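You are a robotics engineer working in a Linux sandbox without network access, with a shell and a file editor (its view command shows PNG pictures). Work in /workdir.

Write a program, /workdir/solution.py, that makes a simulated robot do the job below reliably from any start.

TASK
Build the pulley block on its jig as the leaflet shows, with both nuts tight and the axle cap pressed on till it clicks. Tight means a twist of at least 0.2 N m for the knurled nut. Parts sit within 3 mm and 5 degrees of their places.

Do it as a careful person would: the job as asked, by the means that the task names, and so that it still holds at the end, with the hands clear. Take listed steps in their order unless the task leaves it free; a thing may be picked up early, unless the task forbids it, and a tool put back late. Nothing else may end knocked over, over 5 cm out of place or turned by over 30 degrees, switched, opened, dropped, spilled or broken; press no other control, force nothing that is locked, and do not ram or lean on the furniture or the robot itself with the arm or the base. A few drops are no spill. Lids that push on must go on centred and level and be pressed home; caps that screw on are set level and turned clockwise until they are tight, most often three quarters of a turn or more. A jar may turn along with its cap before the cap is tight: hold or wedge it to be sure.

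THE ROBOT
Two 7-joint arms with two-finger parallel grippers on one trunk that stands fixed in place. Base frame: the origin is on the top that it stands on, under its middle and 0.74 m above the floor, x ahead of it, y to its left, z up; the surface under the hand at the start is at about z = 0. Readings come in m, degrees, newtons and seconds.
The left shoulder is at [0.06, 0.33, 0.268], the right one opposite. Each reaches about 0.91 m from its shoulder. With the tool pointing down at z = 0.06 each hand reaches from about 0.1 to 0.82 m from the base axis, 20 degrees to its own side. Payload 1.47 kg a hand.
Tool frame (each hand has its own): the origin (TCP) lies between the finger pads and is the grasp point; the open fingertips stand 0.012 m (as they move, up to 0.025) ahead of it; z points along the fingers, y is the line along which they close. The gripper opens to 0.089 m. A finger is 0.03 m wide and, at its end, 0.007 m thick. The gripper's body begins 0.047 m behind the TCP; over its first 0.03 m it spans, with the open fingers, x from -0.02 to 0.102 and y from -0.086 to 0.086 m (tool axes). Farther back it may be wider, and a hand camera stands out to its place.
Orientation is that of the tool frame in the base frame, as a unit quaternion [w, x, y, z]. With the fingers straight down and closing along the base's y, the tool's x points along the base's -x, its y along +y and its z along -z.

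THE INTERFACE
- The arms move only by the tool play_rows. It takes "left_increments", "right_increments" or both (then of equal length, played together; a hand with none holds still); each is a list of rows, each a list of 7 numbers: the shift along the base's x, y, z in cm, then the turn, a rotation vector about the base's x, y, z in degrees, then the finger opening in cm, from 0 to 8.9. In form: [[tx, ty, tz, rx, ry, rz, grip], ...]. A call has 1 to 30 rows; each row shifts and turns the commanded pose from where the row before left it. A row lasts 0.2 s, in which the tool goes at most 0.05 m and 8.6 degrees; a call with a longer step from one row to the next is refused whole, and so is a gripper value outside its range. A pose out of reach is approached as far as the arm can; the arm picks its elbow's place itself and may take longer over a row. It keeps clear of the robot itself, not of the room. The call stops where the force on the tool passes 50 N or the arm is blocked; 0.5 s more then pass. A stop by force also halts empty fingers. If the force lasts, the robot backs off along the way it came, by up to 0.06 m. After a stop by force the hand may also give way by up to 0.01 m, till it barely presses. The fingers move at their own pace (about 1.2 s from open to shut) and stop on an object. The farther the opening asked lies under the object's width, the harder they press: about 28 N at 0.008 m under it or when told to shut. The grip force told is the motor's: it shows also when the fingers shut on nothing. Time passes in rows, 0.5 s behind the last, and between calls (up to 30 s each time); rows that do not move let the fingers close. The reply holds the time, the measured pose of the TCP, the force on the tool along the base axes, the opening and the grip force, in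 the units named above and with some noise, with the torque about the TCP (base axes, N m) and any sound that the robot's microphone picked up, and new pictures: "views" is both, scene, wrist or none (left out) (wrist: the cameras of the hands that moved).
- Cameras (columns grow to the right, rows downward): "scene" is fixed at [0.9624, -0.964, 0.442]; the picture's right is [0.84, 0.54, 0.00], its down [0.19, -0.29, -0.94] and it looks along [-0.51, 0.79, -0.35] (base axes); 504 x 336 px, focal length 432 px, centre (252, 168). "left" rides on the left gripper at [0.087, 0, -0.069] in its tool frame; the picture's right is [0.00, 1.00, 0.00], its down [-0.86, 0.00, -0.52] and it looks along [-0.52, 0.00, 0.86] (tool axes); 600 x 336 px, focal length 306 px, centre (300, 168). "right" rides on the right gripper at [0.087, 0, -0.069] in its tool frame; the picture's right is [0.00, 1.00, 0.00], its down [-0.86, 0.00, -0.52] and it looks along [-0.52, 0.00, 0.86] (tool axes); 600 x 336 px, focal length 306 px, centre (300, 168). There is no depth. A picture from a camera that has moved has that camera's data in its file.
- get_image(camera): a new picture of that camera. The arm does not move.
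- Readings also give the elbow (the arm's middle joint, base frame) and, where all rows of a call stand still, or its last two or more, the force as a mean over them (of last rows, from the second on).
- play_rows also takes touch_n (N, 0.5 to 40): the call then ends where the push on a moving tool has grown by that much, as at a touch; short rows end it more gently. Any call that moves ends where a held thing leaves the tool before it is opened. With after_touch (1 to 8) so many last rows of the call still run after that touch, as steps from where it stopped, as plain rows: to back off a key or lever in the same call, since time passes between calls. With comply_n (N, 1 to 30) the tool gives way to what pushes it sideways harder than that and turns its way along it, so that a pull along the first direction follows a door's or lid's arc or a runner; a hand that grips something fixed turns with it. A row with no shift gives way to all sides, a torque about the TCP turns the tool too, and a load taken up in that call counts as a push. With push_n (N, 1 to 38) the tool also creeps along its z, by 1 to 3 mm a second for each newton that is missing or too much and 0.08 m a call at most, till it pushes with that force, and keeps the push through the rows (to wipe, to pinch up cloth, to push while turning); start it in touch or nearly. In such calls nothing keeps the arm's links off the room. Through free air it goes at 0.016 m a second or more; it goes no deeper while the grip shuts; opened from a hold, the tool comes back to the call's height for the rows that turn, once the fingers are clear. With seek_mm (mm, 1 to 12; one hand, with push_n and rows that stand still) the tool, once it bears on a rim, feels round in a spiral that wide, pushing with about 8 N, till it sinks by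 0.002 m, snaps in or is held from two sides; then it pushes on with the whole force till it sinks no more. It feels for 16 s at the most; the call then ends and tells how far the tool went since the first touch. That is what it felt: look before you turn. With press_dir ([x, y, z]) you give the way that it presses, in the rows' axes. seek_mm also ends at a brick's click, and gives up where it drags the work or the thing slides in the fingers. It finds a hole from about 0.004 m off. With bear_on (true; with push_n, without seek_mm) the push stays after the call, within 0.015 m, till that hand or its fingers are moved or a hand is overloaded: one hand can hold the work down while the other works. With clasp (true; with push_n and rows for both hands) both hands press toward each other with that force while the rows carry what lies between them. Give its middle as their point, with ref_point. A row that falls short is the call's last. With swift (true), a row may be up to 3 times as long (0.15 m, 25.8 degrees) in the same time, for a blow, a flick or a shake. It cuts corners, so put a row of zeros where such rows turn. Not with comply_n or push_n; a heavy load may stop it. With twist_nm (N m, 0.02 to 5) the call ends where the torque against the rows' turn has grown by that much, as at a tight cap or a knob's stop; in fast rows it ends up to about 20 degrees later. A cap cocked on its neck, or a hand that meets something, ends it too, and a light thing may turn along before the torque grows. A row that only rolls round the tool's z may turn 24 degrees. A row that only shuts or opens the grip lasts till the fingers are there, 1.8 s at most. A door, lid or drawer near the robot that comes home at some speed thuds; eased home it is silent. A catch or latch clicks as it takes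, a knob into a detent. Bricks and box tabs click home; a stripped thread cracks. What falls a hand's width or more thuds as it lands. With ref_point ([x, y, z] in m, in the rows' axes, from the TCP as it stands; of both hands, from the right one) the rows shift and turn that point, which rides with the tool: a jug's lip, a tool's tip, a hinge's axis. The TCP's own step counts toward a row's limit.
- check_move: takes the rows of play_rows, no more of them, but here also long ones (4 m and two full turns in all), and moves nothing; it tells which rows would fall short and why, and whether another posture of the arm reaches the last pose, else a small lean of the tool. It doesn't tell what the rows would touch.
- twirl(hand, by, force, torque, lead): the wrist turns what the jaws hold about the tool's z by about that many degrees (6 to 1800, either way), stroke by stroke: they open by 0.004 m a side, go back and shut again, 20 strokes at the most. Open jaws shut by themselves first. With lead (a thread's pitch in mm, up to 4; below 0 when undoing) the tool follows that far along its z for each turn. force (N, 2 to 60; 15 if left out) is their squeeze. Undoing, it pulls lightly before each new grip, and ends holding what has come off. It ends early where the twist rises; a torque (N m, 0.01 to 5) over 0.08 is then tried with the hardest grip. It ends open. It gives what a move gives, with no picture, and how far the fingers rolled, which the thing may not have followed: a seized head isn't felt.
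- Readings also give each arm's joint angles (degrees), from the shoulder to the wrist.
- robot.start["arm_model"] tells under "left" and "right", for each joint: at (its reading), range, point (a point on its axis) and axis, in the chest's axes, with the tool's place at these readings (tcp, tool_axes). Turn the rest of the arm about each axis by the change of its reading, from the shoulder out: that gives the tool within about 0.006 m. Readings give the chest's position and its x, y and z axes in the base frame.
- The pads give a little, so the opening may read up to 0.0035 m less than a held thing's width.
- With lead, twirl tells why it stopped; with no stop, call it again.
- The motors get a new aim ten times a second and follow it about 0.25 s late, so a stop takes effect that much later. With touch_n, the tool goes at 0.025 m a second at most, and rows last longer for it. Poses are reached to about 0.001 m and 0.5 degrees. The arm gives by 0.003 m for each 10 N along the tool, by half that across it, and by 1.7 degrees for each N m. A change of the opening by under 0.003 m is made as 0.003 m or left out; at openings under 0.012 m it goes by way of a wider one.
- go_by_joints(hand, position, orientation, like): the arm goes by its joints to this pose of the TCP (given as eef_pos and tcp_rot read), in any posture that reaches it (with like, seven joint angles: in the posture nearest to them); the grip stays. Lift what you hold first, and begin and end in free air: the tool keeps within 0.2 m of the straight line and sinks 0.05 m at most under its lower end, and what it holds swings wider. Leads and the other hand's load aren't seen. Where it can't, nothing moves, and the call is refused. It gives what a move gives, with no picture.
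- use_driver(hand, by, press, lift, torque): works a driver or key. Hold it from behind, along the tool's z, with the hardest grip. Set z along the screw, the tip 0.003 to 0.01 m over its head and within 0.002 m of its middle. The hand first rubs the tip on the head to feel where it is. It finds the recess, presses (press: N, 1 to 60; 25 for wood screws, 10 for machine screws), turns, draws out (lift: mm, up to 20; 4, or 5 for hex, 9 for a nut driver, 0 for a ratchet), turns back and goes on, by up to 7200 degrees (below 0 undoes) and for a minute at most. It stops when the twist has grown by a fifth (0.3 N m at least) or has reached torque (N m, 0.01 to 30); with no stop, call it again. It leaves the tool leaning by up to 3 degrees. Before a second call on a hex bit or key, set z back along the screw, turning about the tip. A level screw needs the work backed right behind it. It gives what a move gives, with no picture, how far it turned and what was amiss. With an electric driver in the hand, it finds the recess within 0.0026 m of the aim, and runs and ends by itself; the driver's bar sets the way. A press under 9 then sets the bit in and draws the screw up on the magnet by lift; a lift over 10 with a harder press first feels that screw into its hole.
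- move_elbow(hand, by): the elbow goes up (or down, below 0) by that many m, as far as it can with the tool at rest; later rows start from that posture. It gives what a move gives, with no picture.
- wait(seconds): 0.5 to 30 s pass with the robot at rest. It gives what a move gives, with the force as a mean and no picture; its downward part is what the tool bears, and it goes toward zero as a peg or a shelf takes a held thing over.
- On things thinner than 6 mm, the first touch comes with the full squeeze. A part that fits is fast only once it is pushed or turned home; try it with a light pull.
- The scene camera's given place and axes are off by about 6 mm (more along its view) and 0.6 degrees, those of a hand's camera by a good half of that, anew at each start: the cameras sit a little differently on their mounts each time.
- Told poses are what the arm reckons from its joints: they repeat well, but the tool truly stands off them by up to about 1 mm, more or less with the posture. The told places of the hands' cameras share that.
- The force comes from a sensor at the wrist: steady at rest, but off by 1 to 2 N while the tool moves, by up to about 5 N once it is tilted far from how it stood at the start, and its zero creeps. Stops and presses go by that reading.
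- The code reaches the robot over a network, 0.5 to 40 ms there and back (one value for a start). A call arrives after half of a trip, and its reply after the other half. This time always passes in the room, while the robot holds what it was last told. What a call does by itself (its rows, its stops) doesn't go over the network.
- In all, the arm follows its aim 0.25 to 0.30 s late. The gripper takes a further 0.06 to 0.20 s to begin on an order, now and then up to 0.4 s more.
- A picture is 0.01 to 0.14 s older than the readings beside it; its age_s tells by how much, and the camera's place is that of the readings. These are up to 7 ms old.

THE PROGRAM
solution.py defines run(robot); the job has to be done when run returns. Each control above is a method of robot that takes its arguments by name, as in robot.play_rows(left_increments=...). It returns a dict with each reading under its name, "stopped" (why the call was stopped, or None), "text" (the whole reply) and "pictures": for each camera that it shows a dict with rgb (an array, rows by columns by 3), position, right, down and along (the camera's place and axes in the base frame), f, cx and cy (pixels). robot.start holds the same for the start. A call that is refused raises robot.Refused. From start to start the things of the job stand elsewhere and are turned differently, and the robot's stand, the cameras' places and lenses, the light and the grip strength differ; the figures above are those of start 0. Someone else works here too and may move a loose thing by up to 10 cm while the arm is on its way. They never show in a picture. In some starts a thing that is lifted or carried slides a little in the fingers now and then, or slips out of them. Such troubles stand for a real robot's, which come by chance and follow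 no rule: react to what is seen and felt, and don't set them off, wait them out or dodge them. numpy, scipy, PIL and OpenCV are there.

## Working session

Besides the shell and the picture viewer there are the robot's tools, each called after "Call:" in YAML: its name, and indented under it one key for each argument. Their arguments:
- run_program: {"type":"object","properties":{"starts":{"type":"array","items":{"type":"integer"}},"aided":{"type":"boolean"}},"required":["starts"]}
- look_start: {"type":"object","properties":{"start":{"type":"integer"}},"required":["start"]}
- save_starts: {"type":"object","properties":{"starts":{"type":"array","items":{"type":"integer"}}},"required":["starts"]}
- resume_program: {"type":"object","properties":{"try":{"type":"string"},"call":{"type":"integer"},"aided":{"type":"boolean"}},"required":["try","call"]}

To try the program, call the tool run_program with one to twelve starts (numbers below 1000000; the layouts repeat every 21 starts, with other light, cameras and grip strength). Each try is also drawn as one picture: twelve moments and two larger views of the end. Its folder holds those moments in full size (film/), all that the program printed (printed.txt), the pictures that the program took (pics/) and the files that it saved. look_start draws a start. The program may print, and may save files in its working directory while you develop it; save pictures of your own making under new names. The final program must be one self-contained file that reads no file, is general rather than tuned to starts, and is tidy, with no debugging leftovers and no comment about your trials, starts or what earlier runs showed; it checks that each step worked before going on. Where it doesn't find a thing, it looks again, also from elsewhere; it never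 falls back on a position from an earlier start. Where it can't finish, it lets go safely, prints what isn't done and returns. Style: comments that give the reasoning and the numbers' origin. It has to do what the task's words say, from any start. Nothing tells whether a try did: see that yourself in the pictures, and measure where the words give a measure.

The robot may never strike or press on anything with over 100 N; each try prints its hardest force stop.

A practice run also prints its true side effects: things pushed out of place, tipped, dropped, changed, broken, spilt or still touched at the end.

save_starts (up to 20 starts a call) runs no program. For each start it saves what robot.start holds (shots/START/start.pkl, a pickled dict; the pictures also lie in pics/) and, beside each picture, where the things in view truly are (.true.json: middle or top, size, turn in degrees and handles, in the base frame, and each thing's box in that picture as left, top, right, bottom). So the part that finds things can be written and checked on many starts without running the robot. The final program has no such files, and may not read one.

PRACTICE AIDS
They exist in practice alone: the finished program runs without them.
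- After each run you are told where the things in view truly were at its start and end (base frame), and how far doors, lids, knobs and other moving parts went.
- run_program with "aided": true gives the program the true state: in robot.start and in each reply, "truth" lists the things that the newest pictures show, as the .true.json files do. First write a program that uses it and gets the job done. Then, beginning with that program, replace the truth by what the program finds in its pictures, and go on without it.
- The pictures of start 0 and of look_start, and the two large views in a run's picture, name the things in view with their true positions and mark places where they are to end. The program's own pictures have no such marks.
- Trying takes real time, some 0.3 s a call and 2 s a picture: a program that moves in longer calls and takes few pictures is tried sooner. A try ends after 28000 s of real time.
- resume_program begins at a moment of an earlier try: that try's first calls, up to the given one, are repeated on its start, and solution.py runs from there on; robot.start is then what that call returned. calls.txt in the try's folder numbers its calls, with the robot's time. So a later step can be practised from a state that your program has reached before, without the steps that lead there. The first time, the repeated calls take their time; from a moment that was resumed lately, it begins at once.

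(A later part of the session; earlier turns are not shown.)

```bash
cd /workdir; cat src/g_plan.py
```

```text
# ---------------------------------------------------------------- choosing grips

@dataclass(eq=False)
class Step:
    """One part of the leaflet: its kind, its pin (0 is the axle) and the height that it rests on."""
    kind: Kind
    pin: int
    seat: float

    def __str__(self):
        return f"{self.kind.name} on the {('axle', 'left stud', 'right stud')[self.pin]} at {self.seat / MM:.0f} mm"

    def target(self, jig):
        return jig @ Pose(np.array([self.pin * PITCH, 0, self.seat + self.kind.height / 2]) - self.kind.hole, UPRIGHT)

    def tool_pose(self, side, jig, hold):
        """Where the tool stands when a part with this pose in it is seated, or None. Round
        parts go in with the fingers on either side of the row of pins."""
        target = self.target(jig)
        if self.kind.round:
            level = swing(hold.R[:, 2] * np.sign(hold.R[2, 2]), Z)
            poses = [Pose(target.p - axes @ hold.p, axes) for axes in (jig.R @ attitude(yaw) @ level for yaw in (0, 180))]
        else:
            poses = [target.nudged([0, 0, 0, 0, 0, yaw]) @ hold.inverse() for yaw in (0, 180 * (self.kind is DIVIDER))]
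        poses = [pose for pose in poses if posture(side, pose) and posture(side, pose.at_height(HOVER))]
        return min(poses, key=lambda pose: abs(posture(side, pose).joints[6]), default=None)


@dataclass(eq=False)
class Grip:
    """A way to hold a part, in mm."""
    width: float
    depth: float                    # how far the fingertips should reach below the part's middle
    least: float                    # and how far they must: the pads end 2 mm short of them
    plays: tuple = (12, 6)          # how much wider the jaws come down
    point: tuple = (0, 0, 0)
    yaws: tuple = tuple(range(0, 180, 15))     # of the closing line, from the part's y
    firm: bool = True               # if not, it only serves to bring the part to a better place


# The eye and the hook are held close to their centres of mass, or they droop between the pads.
GRIPS = {
    BUSH: [Grip(15.4, 3, -1)], SPACER: [Grip(13.6, 2, -1)], SHEAVE: [Grip(51.5, 5.5, 0, (10, 6))],
    NUT: [Grip(26.5, 4, -1)], CAP: [Grip(17.5, 4.5, -1)], WASHER: [Grip(24, 4.8, 3, (10, 6))],
    DIVIDER: [Grip(58, 5.5, 1, (9, 5), yaws=(0,))], CHEEK: [Grip(58, 6, 1.5, (9, 5), yaws=(0,))],
    EYE: [Grip(32.5, 6, 3, (10, 6), (-9.4, 0, 0), (0, 15, -15, 30, -30)),
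          Grip(17.6, 6, 0, (10, 6), (17.5, 0, 0), (0,), firm=False)],
    HOOK: [Grip(17, 6, 3, (5.5,), (-0.6, 11.2, 0), (34.5,)),
           Grip(57, 6, 3, (10, 6), (18.9, 0, 0), (0, 15, -15), firm=False)],
}
# A washer that lies flat slips from under the pads. The corners of the fingers get hold of it if
# they rest on the ground; the farther the hand leans, the lower the pads come.
CORNER_PINCH = Grip(22, 1.6, 1.2, (9,), firm=False)
# The camera limits how far the hand can lean one way close to the bench, the cable socket the other way.
PITCH_RANGE = (-30, 65)


@dataclass(eq=False)
class Grasp:
    grip: Grip
    pose: Pose
    opening: float
    cost: float
    side: str = ""

    @property
    def spare(self):
        """How much higher the hand may stay if a finger meets the ground first."""
        return (self.grip.depth - self.grip.least) * MM / -self.pose.R[2, 2]


def righting_pitch(kind, hold):
    """The pitch of the tool that brings a held part nearest to upright, and the tilt that is left."""
    axis = hold.R[:, 2]
    needed = np.degrees(np.arctan2(axis[0], -axis[2]))
    needed = wrap(needed - 45) + 45 if kind in (NUT, CAP) else (needed + 45) % 180 - 45
    if abs(axis[1]) > 0.7 or needed < -45:
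        return 0, 180
    pitch = np.clip(needed, *PITCH_RANGE)
    return pitch, abs(needed - pitch)


def is_square(kind, hold):
    """Is a part so held that it can go on the jig with the fingers pointing down?"""
    upness = abs(hold.R[2, 2]) if kind.round and kind.two_faced else -hold.R[2, 2]
    return upness > np.cos(np.radians(8)) and (not kind.round or abs(hold.p[0]) < 0.004)


def closing_lines(part):
    """Each grip that suits the way a part lies, with each line along which the jaws can close."""
    kind, axis = part.kind, part.pose.R[:, 2]
    first = unit(np.cross(Z, axis)) if kind.round and abs(axis[2]) < 0.999 else part.pose.R[:, 1]
    for grip in GRIPS[kind] + [CORNER_PINCH] * (kind is WASHER):
        if kind.round and (abs(axis[2]) if kind.two_faced else axis[2]) < 0.6:
            grip = replace(grip, depth=min(kind.radius / MM - 1, 6.5), least=3.5)
            yield replace(grip, width=kind.height / MM, least=1, firm=False), axis
        for yaw in grip.yaws:
            yield grip, turn(axis * yaw) @ first


def grasps(part):
    """All grasps of a part, regardless of its surroundings. Those cost least that go straight
    to the jig, then those from which it is set down upright and without a fall."""
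    kind, points = part.kind, part.points()
    for (grip, closing), sign in product(closing_lines(part), (1, -1)):
        if abs(closing[2]) > (0.55 if grip is not CORNER_PINCH else 0.05):
            continue
        closing = closing * sign
        down = unit(closing[2] * closing - Z)
        square = (angle(down, part.pose.R[:, 2], closing) + 90) % 180 - 90
        leans = product({0, -12, 12, -24, 24, round(square) * (abs(square) < 30)}, (0, -5, 5, -10, 10))
        for pitch, aside in product((60, 55, 50, 40), (-15,)) if grip is CORNER_PINCH else leans:
            axes = np.c_[np.cross(closing, down), closing, down] @ turn(Y * pitch)
            in_tool = [aside * MM, 0, tip_reach(grip.width * MM) - grip.depth * MM]
            pose = Pose(part.pose(np.multiply(grip.point, MM)) - axes @ in_tool, axes)
            hold = pose.inverse() @ part.pose
            lean = 10 + 0.5 * (60 - pitch) if grip is CORNER_PINCH else 0.15 * (180 - pose.tilt)
            boss_hidden = (hold.R @ kind.hole)[0] < 0       # behind the fingers, as the camera sees it
            cost = lean + 0.2 * abs(aside) + 20 * (not grip.firm) + 8 * boss_hidden
            if aside or not (grip.firm and is_square(kind, hold)):
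                righting, tilt = righting_pitch(kind, hold)
                up = attitude(0, righting)[2]
                tips = np.array([[x, 0, tip_reach(grip.width * MM)] for x in (-0.015, 0.015)])
                fall = (pose.inverse()(points) @ up).min() - (tips @ up).min()
                cost += 30 + 0.4 * tilt + 2 * max(fall / MM, 0)
            for rank, play in enumerate(grip.plays):
                yield Grasp(grip, pose, (grip.width + play) * MM, cost + 7 * rank)


def is_like(one, other):
    return apart(one.p, other.p) < 0.015 and turned(one.R, other.R) < 32


def plan_grasp(bench, part, step, failed, like=None):
    """The best grasp that an arm can make, or None. It keeps away from grasps that have
    failed, and near to the one it is to be like; else the camera faces away from the shoulder."""
    options = []
    for grasp, side in product(grasps(part), SIDES):
        across = -part.pose.p[1] * SIDES[side]
        if across > 0.2:
            continue
        usual = like.pose.R if like else attitude(heading(part.pose.p - shoulder(side)))
        repeats = sum(is_like(old, grasp.pose) for old in failed)
        cost = grasp.cost + turned(usual, grasp.pose.R) / 30 + 8 * repeats + (10 * (side != like.side) if like else 20 * max(across, 0))
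        options.append(replace(grasp, cost=cost, side=side))
    points, best = bench.points(part.pose.p, part), None
    for grasp in sorted(options, key=lambda grasp: grasp.cost):
        if best and grasp.cost >= best.cost:
            break
        sizes = grasp.opening, grasp.grip.width * MM
        if not posture(grasp.side, grasp.pose):
            continue
        clearance = room(points, grasp.pose.shifted(Z * grasp.spare), *sizes) / MM
        if clearance < 0.2:
            continue
        grasp.cost += 0.4 * max(8 - clearance, 0)**2 + 4 * (room(points, grasp.pose, *sizes) < 0)
        hold = grasp.pose.inverse() @ part.pose
        if is_square(part.kind, hold) and not step.tool_pose(grasp.side, bench.jig.pose, hold):
            grasp.cost += 30
        if not (best and grasp.cost >= best.cost) and bench.passable(grasp.side, grasp.pose, grasp.opening, points):
            best = grasp
    return best


def plan_rest(bench, side, held, width, start):
    """The pose of the tool in which a held part, or a finger, meets a free place near start."""
    pitch, _ = righting_pitch(held.kind, held.pose)
    tips = [[x, 0, tip_reach(width)] for x in (-0.015, 0.015)]
    up = attitude(0, pitch)[2]
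    height = -(np.vstack([held.points()] + tips * (held.kind is not WASHER)) @ up).min()
    # From 0.33 m off the shoulder, the hand can point straight down at any turn and height.
    places = [place for place in bench.free_places(held.kind) if any(0.33 < apart(place, shoulder(arm)) < 0.58 for arm in SIDES)]
    for place in sorted(places, key=lambda place: apart(place, start.p)):
        points = bench.points(place)
        for change in sorted(range(-180, 180, 15), key=abs):
            axes = attitude(heading(start.R[:, 0]) + change, pitch)
            pose = Pose(place - axes @ held.pose.p * [1, 1, 0] + Z * height, axes)
            if (posture(side, pose) and room(points, pose.shifted(Z * MM), width + 0.012, width) > 0.003
                    and bench.passable(side, pose, width + 0.012, points)):
                return pose
    raise Trouble(f"there is no free place for the {held.kind.name}")


def plan_drag(bench, part, failed):
    """For a part that the jaws do not get at: the arm, the pose in which its shut fingertips rest
    on the part, and the shift that takes it farthest from all that stands round it."""
    own, points = part.points(), bench.points(part.pose.p, part)
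    around = points[points[:, 2] > own[:, 2].min() + 0.002]
    footprint = cKDTree(own[:, :2])

    def crowding(shift):
        return sum(np.exp(-footprint.query((around - share * shift)[:, :2])[0] / 0.015).sum() for share in (0.3, 0.6, 1))

    shifts = [turn(Z * toward) @ X * 0.045 for toward in range(0, 360, 30)]
    shifts = sorted((shift for shift in shifts if bench.is_inside(part.pose.p + shift, 0.03)), key=crowding)
    spots = sorted(part.pose(np.array(part.kind.discs) * [MM, MM, 0]), key=lambda spot: apart(spot, part.pose.p))
    for shift, pitch, spot, yaw in product(shifts[:5], (0, -24, 24), spots[::2], range(0, 360, 30)):
        side, axes = "left" if spot[1] > 0 else "right", attitude(heading(shift) + yaw, pitch)
        top = own[apart(own.T, spot) < 0.016, 2].max()
        pose = Pose(np.append(spot[:2], top) - axes @ [-0.015 * np.sign(pitch), 0, tip_reach(0)], axes)
        if any(is_like(old, pose) for old in failed):
            continue
        way = [pose.shifted(share * shift) for share in (0, 0.5, 1)]
        if (all(posture(side, at) and room(points, at, 0, 0) > MM for at in way)
                and all(bench.passable(side, at, 0, points) for at in way[::2])):
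            return side, pose, shift
    raise Trouble(f"the {part.kind.name} lies where the fingers do not get at it")
```

```bash
cd /workdir; cat src/h_job.py
```

```text
# ---------------------------------------------------------------- handling a part

class Hand(Arm):
    """An arm with its camera, and the part that it holds, whose pose is in the tool frame."""

    def __init__(self, robot, side):
        super().__init__(robot, side)
        self.lens = Lens()
        self.jig = None     # as this arm measures it, so that the errors of its joints cancel
        self.held, self.held_width = None, 0.0

    def look(self, opening=None):
        self.move(opening=opening, hold=1, views="wrist")
        return View(self.reply, self.side, self.lens)

    def go(self, *poses, **options):
        for pose in poses:
            if not pose or not self.move(pose, **options):
                raise Trouble(self.stopped or "a pose is out of reach")

    def lower(self, pose, step, touch):
        """Go down by feel, and give the height that is left. The force reading is rough while
        the tool moves, so a stop counts only if a second go gets no farther."""
        for again in range(5):
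            before = self.pose.p[2]
            if self.move(pose, step=step, touch_n=touch) or again and before - self.pose.p[2] < 0.001:
                break
            self.check_hold()
        return self.pose.p[2] - pose.p[2]

    def press(self, force, rows, **options):
        self.move(hold=rows, push_n=force, press_dir=[0, 0, -1], **options)
        self.aim = self.pose

    def holds(self):
        return self.held is not None and self.width > self.held_width - 0.003 and "left the tool" not in (self.stopped or "")

    def check_hold(self):
        if self.held and not self.holds():
            raise Trouble(f"the {self.held.kind.name} has slipped out")

    def take(self, part, grasp):
        """From just above: go down, close, and check by the width that it is the part."""
        grip = grasp.grip
        if self.lower(grasp.pose.shifted(Z * (grasp.spare + 0.003)), 0.0025, 4) > 0.002:
            raise Trouble("a finger has met something")
        if grip is CORNER_PINCH:
            self.move(grasp.pose.shifted(-Z * 0.004), step=0.001, touch_n=2)
            self.press(2, 3)
            self.press(2, 3, opening=0.02)      # a full squeeze would flip the washer out
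        else:
            if not self.move(grasp.pose, step=0.001, touch_n=2.5):
                # The tips are on the ground, and they will come forward as the jaws close.
                self.move(self.pose.shifted(Z * (tip_reach(grip.width * MM) - tip_reach(grasp.opening))))
            self.move(opening=0)
        if abs(self.width - grip.width * MM) > 0.003:
            raise Trouble(f"the jaws have not closed on the {part.kind.name}")
        hold = self.pose.inverse() @ part.pose
        self.held = Part(part.kind, hold.shifted(-Y * hold(np.multiply(grip.point, MM))[1]))
        self.held_width = self.width

    def inspect(self):
        """See where the part is between the fingers now. One view cannot tell a small part's
        distance, so it is taken to have slid, if at all, the way its weight pulls. Gives how far."""
        view, kind, hold = self.look(), self.held.kind, self.held.pose
        self.check_hold()

        def slid(x):
            return Pose(hold.p + x[:3] * MM, turn(x[3:]) @ hold.R)

        spread = [0, 0, 6, 0, 0, 0] if kind.radius < 0.02 else [0.3, 1, 6, 0.1, 1, 4 * (not kind.round)]
        fits = [fit([view], kind.shape, kind.colour, lambda x: view.tool @ slid(x), spread, slides, reaches)
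                for slides, reaches in (((), (3, 2, 1.5)), ((18, 5), (6, 3, 2, 1.5)))]
        x, score = fits[1] if fits[1][1] > fits[0][1] + 0.05 else fits[0]
        if score > 0.2:
            self.held = Part(kind, slid(x), score)
        return self.held.pose.p[2] - hold.p[2]

    def release(self, play=0.008):
        self.held = None
        self.move(opening=self.width + play, hold=1)

    def thread(self, seated, entry):
        """Bring the held part over its pin, which it meets entry above its seat, and down.
        Where it bears on a rim, feel round for the hole. Gives the height that is left."""
        self.go(seated.shifted(Z * (entry + 0.007)))
        for force in (3, 5, 8, 0):
            mouth = seated.shifted(Z * max(entry - 0.005, -0.002))
            if self.pose.p[2] < mouth.p[2] + 0.001 or self.lower(mouth, 0.0012, 2.5) < 0.001:
                self.lower(seated.shifted(-Z * 0.002), 0.003, 4)
            self.check_hold()
            left = self.pose.p[2] - seated.p[2]
            if left < 0.002 or not force:
                return left
            self.press(force, 1, seek_mm=3)
            self.check_hold()
            if self.pose.p[2] - seated.p[2] < left - 0.0015:
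                seated = self.pose.at_height(seated.p[2])


# ---------------------------------------------------------------- the job

def leaflet_steps():
    """A layer is a bush high, and a plate closes it."""
    steps, level = [], CHEEK_TOP
    for right, left, top in ((SPACER, SPACER, DIVIDER), (EYE, HOOK, DIVIDER), (SPACER, SPACER, CHEEK)):
        steps += [Step(BUSH, 0, level), Step(SHEAVE, 0, level), Step(right, -1, level), Step(left, 1, level),
                  Step(top, 0, level + BUSH.height)]
        level += BUSH.height + top.height
    steps += [Step(WASHER, pin, level) for pin in (-1, 1)] + [Step(NUT, pin, level + WASHER.height) for pin in (-1, 1)]
    return steps + [Step(CAP, 0, level + 0.0005)]


# How far above its seat a part comes to rest by itself (felt): the nut at the start of the
# thread, the cap at its snap, and the washer when the fingertips beside it meet the cheek.
SHORT_OF_SEAT = {NUT: 0.0105, CAP: 0.004, WASHER: 0.004}
TIGHT = 0.3             # N m; half as much again as the task asks
THREAD_PITCH = 1.25     # mm, of an M8 stud
TRIES = 15


class Job:
    def __init__(self, robot):
        self.robot = robot
        self.hands = {side: Hand(robot, side) for side in SIDES}
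        self.hand = self.hands["right"]     # the one at work; the other waits at its side
        self.bench = None
        self.todo = leaflet_steps()
        self.failed = []    # poses of grasps that have not worked
        self.leads = []     # where to look first for a part that has gone astray

    def park(self):
        self.hand.fly(Pose(np.array([0.36, 0.5 * SIDES[self.hand.side], 0.2]), attitude(0)))

    def use(self, side):
        if side != self.hand.side:
            self.park()
            self.hand = self.hands[side]
        return self.hand

    def side_for(self, point):
        """Near the middle either arm will do."""
        return self.hand.side if abs(point[1]) < 0.1 else "left" if point[1] > 0 else "right"

    def rise(self):
        hand = self.hand
        if hand.aim.p[2] < HOVER - 0.01:
            hand.go(*self.bench.way_up(hand.side, hand.aim)[::2], step=0.025)

    def survey(self):
        """Four views by each hand cover its half of the bench. Then each camera is calibrated on the jig."""
        views = {side: [] for side in SIDES}
        for side, sign in SIDES.items():
            hand = self.use(side)
            for x, y, pitch in ((0.39, 0.13, 0), (0.52, 0.13, 25), (0.52, 0.45, 25), (0.39, 0.45, 0)):
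                hand.fly(Pose(np.array([x, y * sign, 0.24]), attitude(0, pitch)))
                views[side].append(hand.look())
        jig = locate(views["left"] + views["right"], "wood", JIG_BOXES[0][2:4], 90)
        for side in ("right", "left"):
            self.calibrate(self.use(side), jig)
            for view in views[side]:
                view.correct(self.hand.lens.errors)
                view.mask_fingers()
        self.bench = Bench(views["left"] + views["right"], self.hand.jig)

    def calibrate(self, hand, jig):
        for aslant in (0, 25, -25):
            views = []
            for yaw, (offset, z) in product((0, 180), (([0.01, -0.05, 0], 0.155), ([0.03, 0.05, 0], 0.2))):
                axes = jig.R @ attitude(yaw + aslant)
                pose = nearest_pose(hand.side, Pose(jig.p + axes @ offset + Z * z, axes))
                if pose:
                    hand.fly(pose)
                    views.append(hand.look())
            errors, hand.jig, score = calibrate(views, jig)
            if len(views) > 2 and score > FAIR_SCORE:
                hand.lens.errors = errors
                return
        raise Trouble("the studded cheek was not found on the jig")

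    def search(self, kind, widest):
        """Look for a part that is not on the list: at the leads, then ever farther from them,
        each place from two sides."""
        leads, self.leads = self.leads or [self.bench.jig.pose.p], []
        raster = [np.array([x, y, 0]) for x, y in product((0.19, 0.34, 0.48, 0.62), np.arange(-0.6, 0.61, 0.2))
                  if x > 0.2 or abs(y) > 0.1]
        tours = [(min(apart(spot, lead) for lead in leads) + 0.12 * bool(aslant), spot * [1, 1, 0], aslant)
                 for spot, aslant in product(leads + raster, (0, 130))]
        known = [part.pose.p for part in self.bench.loose if part.kind is kind]
        for distance, spot, aslant in sorted(tours, key=lambda tour: tour[0]):
            if distance > widest:
                break
            side = self.side_for(spot)
            axes = attitude(heading(spot - shoulder(side)) + aslant)
            poses = [self.bench.hover(side, Pose(spot + axes @ [0.03, across, 0], axes)) for across in (-0.04, 0.04)]
            if not all(poses):
                continue
            hand, views = self.use(side), []
            for pose in poses:
                hand.fly(pose)
                views.append(hand.look(WIDEST))
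            for part in self.bench.study(views, kind, spot, 0.2):
                if all(apart(part.pose.p, other) > 0.012 for other in known):
                    return part
        return None

    def choose(self, step):
        """The part for this step. One that has gone astray comes first, as it may lie in the way;
        then one that overhangs another part."""
        def rank(part):
            others = [other.points() for other in self.bench.loose if other.pose.p[2] < part.pose.p[2] - 0.005]
            covers = any(cover(part.kind.discs, part.pose.inverse()(points)).min() < 15 for points in others)
            return part.score + part.sure + 0.3 * covers - 0.5 * sum(apart(old.p, part.pose.p) < 0.03 for old in self.failed)

        def listed():
            return [part for part in self.bench.loose if part.kind is step.kind]

        part = self.search(step.kind, 0.2 if listed() else np.inf) if self.leads or not listed() else None
        return part or max(listed(), key=rank, default=None)

    def look_closely(self, part, grasp):
        """Measure a part from two places on the way down to it. Their sight lines should
        cross at 20 degrees; of the places that do, the one farthest from the leaflet is taken."""
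        hand, bench, point = self.use(grasp.side), self.bench, part.pose.p
        _, close, above = bench.way_up(hand.side, grasp.pose)

        def merit(pose):
            return bench.in_sight(pose, point), min(angle(pose(MOUNT.p) - point, close(MOUNT.p) - point), 20), pose.p[0]

        ahead = heading(above.R[:, 0])
        besides = [bench.hover(hand.side, above.shifted(turn(Z * (ahead + toward)) @ X * 0.067).at_height(0))
                   for toward in (115, -115, 90, -90, 45, -45, 0)]
        hand.fly(max(filter(None, besides), key=merit, default=above))
        views = [hand.look(grasp.opening)]
        bench.note(views[0])
        hand.go(above, close)
        views.append(hand.look())
        bench.loose = [other for other in bench.loose if other.kind is not part.kind or apart(other.pose.p, point) > 0.012]
        found = bench.study(views, part.kind, point, 0.025, part.pose)
        if not found:
            raise Trouble(f"the {part.kind.name} is not where it was seen")
        return min(found, key=lambda other: apart(other.pose.p, point))

    def pick(self, part, grasp, step):
        """Pick a part up, and give the grasp; None if a close look shows that there is none.
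        If it calls for quite another grasp, the part is looked at again from there."""
        for _ in range(3):
            self.leads = [part.pose.p]
            self.failed.append(grasp.pose)
            part, planned = self.look_closely(part, grasp), grasp
            self.failed.pop()
            grasp = plan_grasp(self.bench, part, step, self.failed, planned)
            if grasp and grasp.side == planned.side and turned(planned.pose.R, grasp.pose.R) < 20:
                low, close, above = self.bench.way_up(grasp.side, grasp.pose)
                self.failed.append(grasp.pose)
                self.bench.loose.remove(part)
                self.hand.go(close, low, opening=grasp.opening)
                self.hand.take(part, grasp)
                self.hand.go(low, step=0.002 if grasp.grip is CORNER_PINCH else 0.01)
                self.hand.check_hold()
                self.failed.pop()
                self.hand.go(close, above, step=0.025)
                return grasp
            self.rise()
            if not grasp:
                break
        self.leads = []
        return None

    def set_down(self, near):
        """Put the held part on a free place, as upright as the hand can bring it."""
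        hand = self.hand
        pose = plan_rest(self.bench, hand.side, hand.held, hand.width, Pose(near, hand.pose.R))
        low, close, above = self.bench.way_up(hand.side, pose)
        hand.fly(above)
        hand.go(close, low)
        hand.check_hold()
        if hand.move(pose.shifted(Z * 0.005), step=0.003, touch_n=4):
            hand.move(pose.shifted(-Z * 0.002), step=0.001, touch_n=2)
        kind, place = hand.held.kind, hand.pose @ hand.held.pose
        hand.release()
        self.rise()
        if abs(place.R[2, 2]) > 0.85:
            self.bench.loose.append(Part(kind, Pose(place.p, UPRIGHT) if kind.round else place, FAIR_SCORE + 0.1, True))
            self.leads = []
        else:
            self.leads = [place.p]

    def drag(self, part):
        """Press shut fingertips on a part and draw it to where there is more room. It follows
        once they press much harder than it weighs."""
        self.bench.loose.remove(part)
        self.leads = [part.pose.p]
        if not part.sure:
            return
        self.failed.append(part.pose)
        side, pose, shift = plan_drag(self.bench, part, self.failed)
        self.failed.append(pose)
        hand, (low, close, above) = self.use(side), self.bench.way_up(side, pose)
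        hand.fly(above)
        hand.move(opening=0)
        hand.go(close, low)
        if abs(hand.lower(pose.shifted(-Z * 0.008), 0.002, 3) - 0.008) < 0.007:
            hand.press(9, 3)
            hand.press(9, 0, pose=hand.pose.shifted(shift), step=0.004)
            self.leads = [part.pose.p + shift]
        self.rise()

    def is_on_pin(self, part, step, above=0.0):
        """Has a part come down its pin, to no more than above over its seat? A plate also has
        to be the right way round; the eye and the hook are turned afterwards."""
        kind, target = step.kind, step.target(self.hand.jig)
        off = part.pose(kind.hole) - target(kind.hole)
        askew = abs(wrap(heading(part.pose.R[:, 0]) - heading(target.R[:, 0])))
        askew = min(askew, 180 - askew) if kind is DIVIDER else askew * (not kind.round)
        return (part.score > FAIR_SCORE and np.hypot(*off[:2]) < 0.004 and -0.0025 < off[2] < above + 0.002
                and part.pose.tilt < 8 and askew < (60 if any(kind.hole) else 8))

    def seen_on_pin(self, step):
        """Rise, and fit the part on its pin in a new view: its height, and its turn if that is free."""
        hand, kind = self.hand, step.kind
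        target, pivot = step.target(hand.jig), Pose(np.array(kind.hole, float), UPRIGHT)
        hand.go(hand.aim.at_height(HOVER), step=0.02)
        view = hand.look(WIDEST)
        for part in self.bench.built:
            if part.pose.p[2] > step.seat + kind.height:
                view.mask(part.points())

        def reading(askew, reaches):
            def place(x):
                return (target @ pivot).nudged([*x[:5], x[5] + askew]) @ pivot.inverse()

            x, score = fit([view], kind.shape, kind.colour, place, [0, 0, 5, 0, 0, 5 * any(kind.hole)], (), reaches)
            return Part(kind, place(x), score)

        starts = product(range(-48, 49, 8) if any(kind.hole) else [0], ((3, 2, 1.5), (12, 8, 4, 2, 1.5)))
        return max((reading(*start) for start in starts), key=lambda part: part.score)

    def straighten(self, step):
        """The eye and the hook can swing on their studs till the nuts are tight. One that is seen
        over 1.5 degrees off is taken between the jaws, which then close where it belongs."""
        hand, kind = self.use(self.side_for(step.target(self.hand.jig).p)), step.kind
        target = step.target(hand.jig)
        grip = max(GRIPS[kind], key=lambda grip: grip.width)
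        # The fingers stand 7 mm farther out than the middle of the bow, to be clear of the plates.
        point = np.multiply(grip.point, MM) - 0.007 * unit(kind.hole) + Z * (tip_reach(grip.width * MM) - 0.005)
        inward = heading(kind.hole)
        jaws = max((Pose(point, attitude(yaw)) for yaw in (inward + 180, inward)),
                   key=lambda jaws: bool(posture(hand.side, target @ jaws)))
        hand.fly((target @ jaws).shifted(target.R @ kind.hole).at_height(HOVER))
        seen = self.seen_on_pin(step)
        if seen.score < FAIR_SCORE or turned(seen.pose.R, target.R) > 1.5:
            start = seen.pose.at_height(target.p[2]) @ jaws
            hand.go(start.at_height(HOVER), start.shifted(Z * 0.06), opening=(grip.width + 16) * MM, hold=3)
            if hand.lower(start, 0.004, 4) > 0.002:
                raise Trouble("a finger has met something")
            hand.go(target @ jaws, step=0.003)
            hand.move(opening=(grip.width - 4) * MM)
            found = abs(hand.width - grip.width * MM) < 0.002
            hand.release()
            self.rise()
            if not found:
                raise Trouble(f"the {kind.name} was not felt in its place")
        return True

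    def tighten(self, step):
        """Run the nut down till the twist is reached, and see that it was the washer that stopped it."""
        hand = self.hand
        centre = step.target(hand.jig).p
        for _ in range(5):      # a call makes almost three turns, and the thread takes about seven
            hand.held = None
            hand.read(self.robot.twirl(hand=hand.side, by=1800, force=15, torque=TIGHT, lead=THREAD_PITCH))
            hand.aim, hand.opening = hand.pose, hand.width
            if hand.stopped:
                break
            # The tips must stay 2 mm over the nut's final seat, or they would rub on the cheek.
            z = max(hand.pose.p[2], step.seat + 0.002 + tip_reach(2 * NUT.radius))
            hand.go(Pose(np.append(centre[:2], z), attitude(heading(hand.pose.R[:, 0]))))
        if "rose to the torque" not in (hand.stopped or ""):
            raise Trouble(f"the nut has not come tight: {hand.stopped}")
        return self.is_on_pin(self.seen_on_pin(step), step)

    def clicks(self, force):
        """Press, and listen for the cap's snap."""
        hand = self.hand
        hand.press(force, 14)
        clicked = "snap" in (hand.reply.get("heard") or "")
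        hand.move(hand.pose.shifted(Z * 0.006))     # the arm gives by 8 mm under such a push
        return clicked

    def finish(self, part, step):
        """Complete a step whose part is on its pin but not in the hand."""
        kind, self.leads = step.kind, [part.pose.p]
        if any(kind.hole):
            return self.straighten(step)
        if kind not in (NUT, CAP):
            return True
        # The jaws go round the nut; shut, they press on the cap's top.
        opening, depth = (0.04, 0.004) if kind is NUT else (0, -CAP.height / 2)
        hand = self.use(self.side_for(part.pose.p))
        pose = step.tool_pose(hand.side, hand.jig, Pose(np.zeros(3), UPSIDE_DOWN))
        hand.fly(pose.at_height(HOVER))
        hand.move(opening=opening)
        hand.lower(pose.at_height(part.pose.p[2] + tip_reach(opening) - depth), 0.002, 4)
        home = self.is_on_pin(part, step)
        return (self.tighten(step) if kind is NUT else self.clicks(34)) or home

    def mount(self, step):
        """Put the held part in its place. It is there if it was felt to land at the right height,
        or else is seen there."""
        hand, kind = self.hand, step.kind
        hand.fly(step.tool_pose(hand.side, hand.jig, hand.held.pose).at_height(HOVER))
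        # A hook that slides also tips, and its long boss then binds on the stud.
        tipped = hand.inspect() > 0.002 and kind is HOOK
        seated = is_square(kind, hand.held.pose) and step.tool_pose(hand.side, hand.jig, hand.held.pose)
        if tipped or not seated:
            raise Trouble(f"the {kind.name} has shifted between the fingers")
        short = SHORT_OF_SEAT.get(kind, 0)
        entry = (AXLE_TOP if kind.round and not step.pin else STUD_TOP) - step.seat - short
        left = hand.thread(seated.shifted(Z * short), entry)
        if left > min(entry - 0.003, 0.008):
            raise Trouble(f"the {kind.name} has not gone down its pin")
        part = Part(kind, hand.pose @ hand.held.pose)
        self.leads = [part.pose.p]
        if kind is NUT:
            return self.tighten(step)
        clicked = kind is CAP and self.clicks(28)       # such fits take up to 24 N
        hand.release(0.005 if kind is HOOK else 0.008)
        self.rise()
        if kind is CAP:
            return clicked or self.finish(part, step)
        return (abs(left) < 0.0025 or self.is_on_pin(self.seen_on_pin(step), step)) and self.finish(part, step)

    def attempt(self, step):
        """One go at a step; True if it is done. A go may also end with the part put somewhere handier."""
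        part = self.choose(step)
        if part is None:
            raise Lost(f"no {step.kind.name} was found on the bench")
        if self.is_on_pin(part, step, SHORT_OF_SEAT.get(step.kind, 0)):
            self.bench.loose.remove(part)
            return self.finish(part, step)
        misses = sum(apart(old.p, part.pose.p) < 0.035 for old in self.failed)
        grasp = misses % 4 < 3 and plan_grasp(self.bench, part, step, self.failed)
        if not grasp:
            return self.drag(part)
        grasp, hand = self.pick(part, grasp, step), self.hand
        if not grasp:
            return False
        if not (grasp.grip.firm and is_square(step.kind, hand.held.pose)):
            return self.set_down(hand.pose.p)
        if not step.tool_pose(hand.side, hand.jig, hand.held.pose):
            return self.set_down(hand.jig.p)    # where the other arm can take over
        return self.mount(step)

    def recover(self):
        """After a mishap: end up hovering with an empty hand. If no free place can be reached
        for a held part, it is lowered onto whatever is under it."""
        hand = self.hand
        for last in (False, False, True):
            try:
                if hand.holds() and not last:
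                    self.rise()
                    return self.set_down(hand.pose.p)
                if hand.holds():
                    hand.lower(hand.pose.at_height(0), 0.004, 3)
                if hand.held:
                    self.leads = [hand.pose.p] + [(hand.pose.p + lead) / 2 for lead in self.leads[:1]] + self.leads
                    hand.held = None
                if hand.opening < hand.width:
                    hand.release()
                return self.rise()
            except (Trouble, self.robot.Refused) as trouble:
                print("while getting clear:", trouble)

    def persist(self, action, step):
        """Go at something till it has worked."""
        self.failed, self.leads = [], []
        for _ in range(TRIES):
            try:
                if action(step):
                    return self.rise()
                self.rise()
            except (Trouble, self.robot.Refused) as trouble:
                print(f"{step}: {trouble}")
                self.recover()
        raise Lost(f"the {step} has not worked in {TRIES} goes")

    def do(self, step):
        if step.kind is NUT and self.bench.built[-1].kind is not NUT:
            for swinging in leaflet_steps():
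                if any(swinging.kind.hole):
                    self.persist(self.straighten, swinging)
        self.persist(self.attempt, step)
        self.bench.built.append(Part(step.kind, step.target(self.bench.jig.pose)))


def run(robot):
    job = Job(robot)
    try:
        job.survey()
        while job.todo:
            job.do(job.todo[0])
            job.todo.pop(0)
    except (Lost, Trouble, robot.Refused) as trouble:
        print(f"Stopped: {trouble}. Not done: {'; '.join(map(str, job.todo))}.")
    else:
        print("The pulley block is built.")
    try:
        job.park()
    except (Trouble, robot.Refused) as trouble:
        print("The arm stays where it is:", trouble)
```

```bash
cd /workdir; cat dev/mk.sh dev/wrap.py dev/x_drop.py dev/v.py dev/s.py dev/p.py; df -h /workdir | tail -1; du -sh runs
```

```text
#!/bin/bash
# mk.sh [extra files]: builds solution.py
cd /workdir; cat src/*.py "$@" > solution.py; python -m py_compile solution.py && wc -l solution.py


# ================= development wrapper =================
import pickle, time, traceback
LOG = open('log.txt', 'w'); N = [0]; T = [0]; CALL = [0]
def log(*a):
    print(f'[{T[0]:.0f}s c{CALL[0]}]', *a, file=LOG, flush=True)
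def fp(P): return f"({P.p[0]*1e3:.1f} {P.p[1]*1e3:.1f} {P.p[2]*1e3:.1f} y{heading(P.R[:,0]):.1f} t{P.tilt:.1f})"
def fo(o):
    if isinstance(o, Pose): return fp(o)
    if isinstance(o, Part): return f"{o.kind.name}{fp(o.pose)}s{o.score:.2f}"
    if isinstance(o, Grasp): return f"G{o.side}{fp(o.pose)}o{o.opening*1e3:.0f} c{o.cost:.0f}"
    if isinstance(o, Kind): return o.name
    if isinstance(o, (list, tuple)): return '[' + ' '.join(map(fo, o)) + ']'
    if isinstance(o, (float, np.floating)): return f'{o:.4f}'
    if isinstance(o, np.ndarray): return str(o.round(3))
    if isinstance(o, (View, Job, Hand, Bench)): return ''
    return str(o)
def trace(owner, name, extra=lambda *a: '', args=True):
    f = owner[name] if isinstance(owner, dict) else getattr(owner, name)
    def g(*a, **k):
        t = time.process_time()
        try: r = f(*a, **k)
        except Exception as e:
            log(name, fo(a) if args else '', 'RAISED', str(e)[:150]); raise
        log(name, fo(a) if args else '', '->', fo(r), extra(*a), f'cpu{time.process_time()-t:.1f}'); return r
    owner.__setitem__(name, g) if isinstance(owner, dict) else setattr(owner, name, g)
hs = lambda h, *a: f"{fp(h.pose)} w{h.width*1e3:.1f} F{h.force} {fo(h.held)} {h.reply.get('heard','')}"
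for n in ('take', 'inspect', 'thread', 'lower', 'press'): trace(Hand, n, hs, n in ('press', 'thread'))
for n in ('choose', 'search', 'set_down', 'seen_on_pin', 'tighten', 'clicks', 'attempt', 'recover', 'drag', 'straighten', 'finish'): trace(Job, n)
trace(Bench, 'study'); trace(globals(), 'plan_grasp', args=False); trace(globals(), 'plan_rest'); trace(globals(), 'plan_drag', args=False); trace(globals(), 'calibrate', args=False); trace(globals(), 'locate', args=False)
trace(Job, 'survey', lambda j: '\n   ' + '\n   '.join(map(fo, j.bench.loose)))
class Spy:
    def __init__(s, r): s.r = r; s.start = r.start; s.Refused = r.Refused; s.hard = None
    def __getattr__(s, n):
        def f(**k):
            L = getattr(s.r, n)(**k); T[0] = L['time_s']; CALL[0] += 1
            if L.get('pictures'):
                M = dict(L); M['pictures'] = {c: dict(p, rgb=cv2.imencode('.png', np.asarray(p['rgb']))[1]) for c, p in L['pictures'].items()}
                pickle.dump(M, open(f'{N[0]:03d}.pkl', 'wb')); log('pic', N[0]); N[0] += 1
            st = L.get('stopped')
            if n == 'twirl' or st and not k.get('touch_n'): log('  ', n, st, L.get('fingers rolled', ''), [L[x + '_eef_pos'] for x in SIDES if x == k.get('hand') or x + '_increments' in k])
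            if L.get('heard'): log('   heard', L['heard'])
            h = L.get('hardest press of base, trunk or arm so far')
            if h != s.hard: s.hard = h; log('   ARM PRESS', h); print('ARM PRESS', h, T[0])
            return L
        return f
_do = Job.do
def do(self, step):
    state = dict(bench=self.bench, todo=len(self.todo), side=self.hand.side, hands={s: (h.lens, h.jig) for s, h in self.hands.items()})
    def enc(o):
        if isinstance(o, Kind): return ('K', o.name)
        if isinstance(o, (Bench, Pose, Part, Fixture, Lens)): return ('O', type(o).__name__, enc(o.__dict__))
        if isinstance(o, dict): return {k: enc(v) for k, v in o.items()}
        if isinstance(o, (list, tuple)): return [enc(v) for v in o]
        return o
    pickle.dump(enc(state), open(f'state{20-len(self.todo):02d}.st', 'wb'))
    log('======', 20 - len(self.todo), step); _do(self, step)
Job.do = do
_run = run
def run(robot):
    try: _run(Spy(robot))
    except Exception: print(traceback.format_exc()[-900:])
    print('t', T[0], 'calls', CALL[0], 'pics', N[0])
import random, builtins
RND = random.Random(); P_DROP = 0.6; PINPICS = True; DROPPED = set(); STATS = []
def print(*a, **k):
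    builtins.print(*a, **k) if 'file' in k else log('PRINT', *a)
_mount = Job.mount
def mount(self, step):
    h = self.hand
    if str(step) in DROPPED or RND.random() > P_DROP:
        DROPPED.add(str(step)); return _mount(self, step)
    DROPPED.add(str(step)); STATS.append(step)
    a, b = h.aim, step.tool_pose(h.side, h.jig, h.held.pose).at_height(HOVER)
    u = float(np.clip(RND.uniform(-.15, 1.1), 0, 1)); d = b.p - a.p; L = np.linalg.norm(d); v = unit(d) * .035 * (0 < u < 1) * min(1, 4 * u * (1 - u) + .2)
    p = a.p + d * u - v
    P = next((P for P in (Pose(p, R) for R in ([b.R, a.R] if u > .5 else [a.R, b.R]) + [attitude(heading(p - shoulder(h.side)))]) if posture(h.side, P)), a)
    if 0 < u < 1:
        Q = Pose(p, turn(Z * RND.uniform(-30, 30)) @ P.R); P = Q if posture(h.side, Q) else P
    if u > 0: h.fly(P)
    w = h.width
    rows = [[*(v * 100).tolist(), 0, 0, 0, (w + .004) * 100]] * 3
    h.move(opening=w - .0015, hold=1)
    h.read(h.robot.play_rows(**{h.side + '_increments': rows})); h.aim = h.pose
    h.move(opening=0)
    log('DROP', step, f'u={u:.2f}', fp(h.pose))
    raise Trouble('dropped by the harness')
Job.mount = mount
_do2 = Job.do
def do2(self, step):
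    t = T[0]
    try: _do2(self, step); ok = 'ok'
    except Lost as e: log('LOST', e); builtins.print('LOST', e); ok = 'LOST'
    log('RESULT', step, ok, 'drop' if step in STATS else 'plain', f'{T[0]-t:.0f}s')
    if PINPICS:
        spot = step.target(self.hand.jig).p * [1, 1, 0]; side = self.side_for(spot); R = attitude(heading(spot - shoulder(side))); h = self.use(side)
        for c in (-.04, .04): h.fly(self.bench.hover(side, Pose(spot + R @ [.03, c, 0], R))); h.look(WIDEST)
        log('PINPICS', 20 - len(self.todo))
Job.do = do2
_run2 = run
def run(robot):
    RND.seed(int(np.asarray(robot.start['pictures']['scene']['rgb']).sum()))
    _run2(robot); builtins.print('drops', len(STATS), 't', T[0])
import glob,pickle,sys,time,os
_src=''.join(open(f).read() for f in sorted(glob.glob('/workdir/src/*.py')))
open('/tmp/all.py','w').write(_src);sys.path.insert(0,'/tmp')
from all import *
from u import grid,crop,files
np.set_printoptions(precision=3,suppress=True,linewidth=170)
RUNS={'009':.05,'014':-.05,'015_start22':.05,'015_start28':-.05,'015_start32':0,'015_start35':.15,'015_start40':.05,'015_start30':-.05,'008_start0':-.05,'008_start21':-.05,'008_start42':-.05,'008_start63':-.05}
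CAL=pickle.load(open('/workdir/dev/cal.pkl','rb')) if os.path.exists('/workdir/dev/cal.pkl') else {}
def view(f,run=None):
    L=pickle.load(open(f,'rb'));s=list(L['pictures'])[0];ln=Lens()
    if run and (run,s) in CAL: ln.errors=CAL[run,s]
    v=View(L,s,ln);v.truth=L.get('truth',[]);v.side=s;v.name=f.split('/')[-1][:-4];v.reply=L;return v
def draw(v,shape,pose,size=200,txt='',gamma=1):
    _,uv,n=v.outline(shape,pose);c=(uv.min(0)+uv.max(0))/2;s=size/(np.ptp(uv,axis=0).max()*1.15+12)
    I=cv2.warpAffine((255*(v.rgb[:,:,::-1].clip(0,255)/255)**gamma).astype(np.uint8),np.array([[s,0,size/2-s*c[0]],[0,s,size/2-s*c[1]]]),(size,size),flags=cv2.INTER_CUBIC)
    for p,k in zip((uv-c)*s+size/2,sample(v.clear,uv)): cv2.circle(I,tuple(p.round().astype(int).tolist()),1,(255,0,0) if k>.5 else (0,0,255),-1)
    cv2.putText(I,txt,(2,12),0,.4,(0,255,255),1);return I
import all as A, re
exec(open('/workdir/dev/wrap.py').read().split("def trace")[0].replace("open('log.txt', 'w')","None"))
def dec(o):
    if isinstance(o,tuple) and o[0]=='K': return [k for k in KINDS if k.name==o[1]][0]
    if isinstance(o,tuple) and o[0]=='O':
        x=object.__new__(getattr(A,o[1]));x.__dict__.update(dec(o[2]));return x
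    if isinstance(o,dict): return {k:dec(v) for k,v in o.items()}
    if isinstance(o,list): return [dec(v) for v in o]
    return o
_ST={}
def state(run,n=0): return dec(pickle.load(open(f'/workdir/runs/{run}/state{n:02d}.st','rb')))
def pic(run,n):
    L=pickle.load(open(f'/workdir/runs/{run}/{n:03d}.pkl','rb'));s=list(L['pictures'])[0]
    L['pictures'][s]['rgb']=cv2.imdecode(L['pictures'][s]['rgb'],1)
    if run not in _ST: _ST[run]=dec(pickle.load(open(sorted(glob.glob(f'/workdir/runs/{run}/state*.st'))[0],'rb')))['hands']
    v=View(L,s,_ST[run][s][0]);v.truth=L.get('truth',[]);v.side=s;v.name=f'{run[-7:]}/{n}';v.reply=L;v.jig=_ST[run][s][1];return v
def logged(run,pat):
    "yields (last pic no, line)"
    n=-1
    for l in open(f'/workdir/runs/{run}/log.txt'):
        m=re.search(r'\] pic (\d+)',l)
        if m: n=int(m[1])
        elif re.search(pat,l): yield n,l
def full(v,items=(),s=1):
    I=cv2.resize(v.rgb[:,:,::-1].clip(0,255).astype(np.uint8),None,fx=s,fy=s,interpolation=cv2.INTER_CUBIC)
    for p in items:
        _,uv,n=v.outline(p.kind.shape,p.pose)
        for q,k in zip(uv,sample(v.clear,uv)): cv2.circle(I,tuple(((q+.5)*s-.5).round().astype(int).tolist()),1,(255,0,0) if k>.5 else (0,0,255),-1)
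    cv2.putText(I,v.name,(2,14),0,.5,(0,255,255),1);return I
def runs(pat): return [p.split('/')[-2] for p in sorted(glob.glob(f'/workdir/runs/{pat}/log.txt'))]
def tr(v,word): return ' '.join(f"T({t['centre'][0]*1e3:.0f} {t['centre'][1]*1e3:.0f} {t['centre'][2]*1e3:.0f} y{t['yaw']:.0f} t{t['tilt']} z{t['foot_top_z'][0]*1e3:.0f}-{t['foot_top_z'][1]*1e3:.0f})" for t in v.truth if word in t['name'])
from v import *
NM={'bush':'bush','sheave':'sheave','spacer':'spacer','divider':'divider','rope eye':'eye','hook':'hook','outer cheek':'outer','washer':'washer','nut':'nut','cap':'cap'}
def truth(run,n): return pickle.load(open(f'/workdir/runs/{run}/{n:03d}.pkl','rb')).get('truth',[])
def ft(t): return f"T({t['centre'][0]*1e3:.0f} {t['centre'][1]*1e3:.0f} {t['centre'][2]*1e3:.0f} t{t['tilt']})"
def short(s): return re.sub(r'(-?\d+)\.\d(?=[ )])',r'\1',s).replace(' y0 t0','').replace(' y-0 t0','').replace(' t0)',')')
def show(run,step,maxl=14,after='DROP'):
    on=False;out=[];cur='';go=after is None
    L=list(logged(run,'.'))
    for n,l in L:
        if '======' in l:
            on=int(l.split()[3])==step
            if on: kind=re.search(r'====== \d+ (.*) on the',l)[1]
            continue
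        if not on: continue
        l=re.sub(r' +cpu.*','',l.split('] ',1)[1].strip()) if '] ' in l else l;w=l.split()[0]
        if w=='DROP': out=[];cur='DROP '+short(l[l.index('u='):]);continue
        res=short(l.split('->')[-1].strip()).replace(kind,'')
        if w=='study':
            near=np.array(re.search(r'\[\s*([-\d. e]+)\]',l[l.index(kind):])[1].split(),float);wide='0.2000' in l
            T=[t for t in truth(run,n) if NM[kind] in t['name'] and apart(t['centre'],near)<(.2 if wide else .04)]
            cur+=f" {'S' if wide else 'C'}{n}{res}{''.join(map(ft,T))}"
        elif w=='choose': cur+=' ch'+res
        elif w=='plan_grasp': cur+=' '+res.replace('Gleft','Gl').replace('Gright','Gr').replace('None','G-')
        elif w=='take' and 'RAISED' not in l: cur+=' took'
        elif w in('plan_rest','plan_drag') and 'RAISED' not in l: cur+=f' {w[5:]}{res}'
        elif w=='thread': cur+=' thr'+res[:7]
        elif w=='seen_on_pin': cur+=f' pin{n}'+res
        elif w=='attempt': out.append(cur+' => '+(l.split('RAISED')[1][:40] if 'RAISED' in l else res));cur=''
    print('##',run,step,kind);[print(' ',o[:420]) for o in out[:maxl]]
if __name__=='__main__':
    for a in sys.argv[3:]:
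        s,k=a.split('/');show(f'{sys.argv[1]}_start{s}',int(k),int(sys.argv[2]))
from s import *
def sheet_(items,cols=2,s=1):
    out=[]
    for a in items:
        st,n,*w=a.split('/');v=pic(f'{RUN}_start{st}',int(n));I=full(v,s=s)
        for t in v.truth:
            if w and w[0] in t['name']: cv2.circle(I,tuple((v.project(np.array(t['centre']))*s).astype(int).tolist()),int(22*s),(255,0,255),1)
        out.append(I)
    while len(out)%cols: out.append(out[0]*0)
    cv2.imwrite('/workdir/view/a.png',np.vstack([np.hstack(out[i:i+cols]) for i in range(0,len(out),cols)]))
if __name__=='__main__':
    RUN=sys.argv[1];sheet_(sys.argv[2:])
/dev/vda        252G  7.7G   74G  10% /
6.2G	runs
```

```bash
cd /workdir; cp -r src dev/src_020; dev/mk.sh dev/wrap.py
```

```text
1709 solution.py
```

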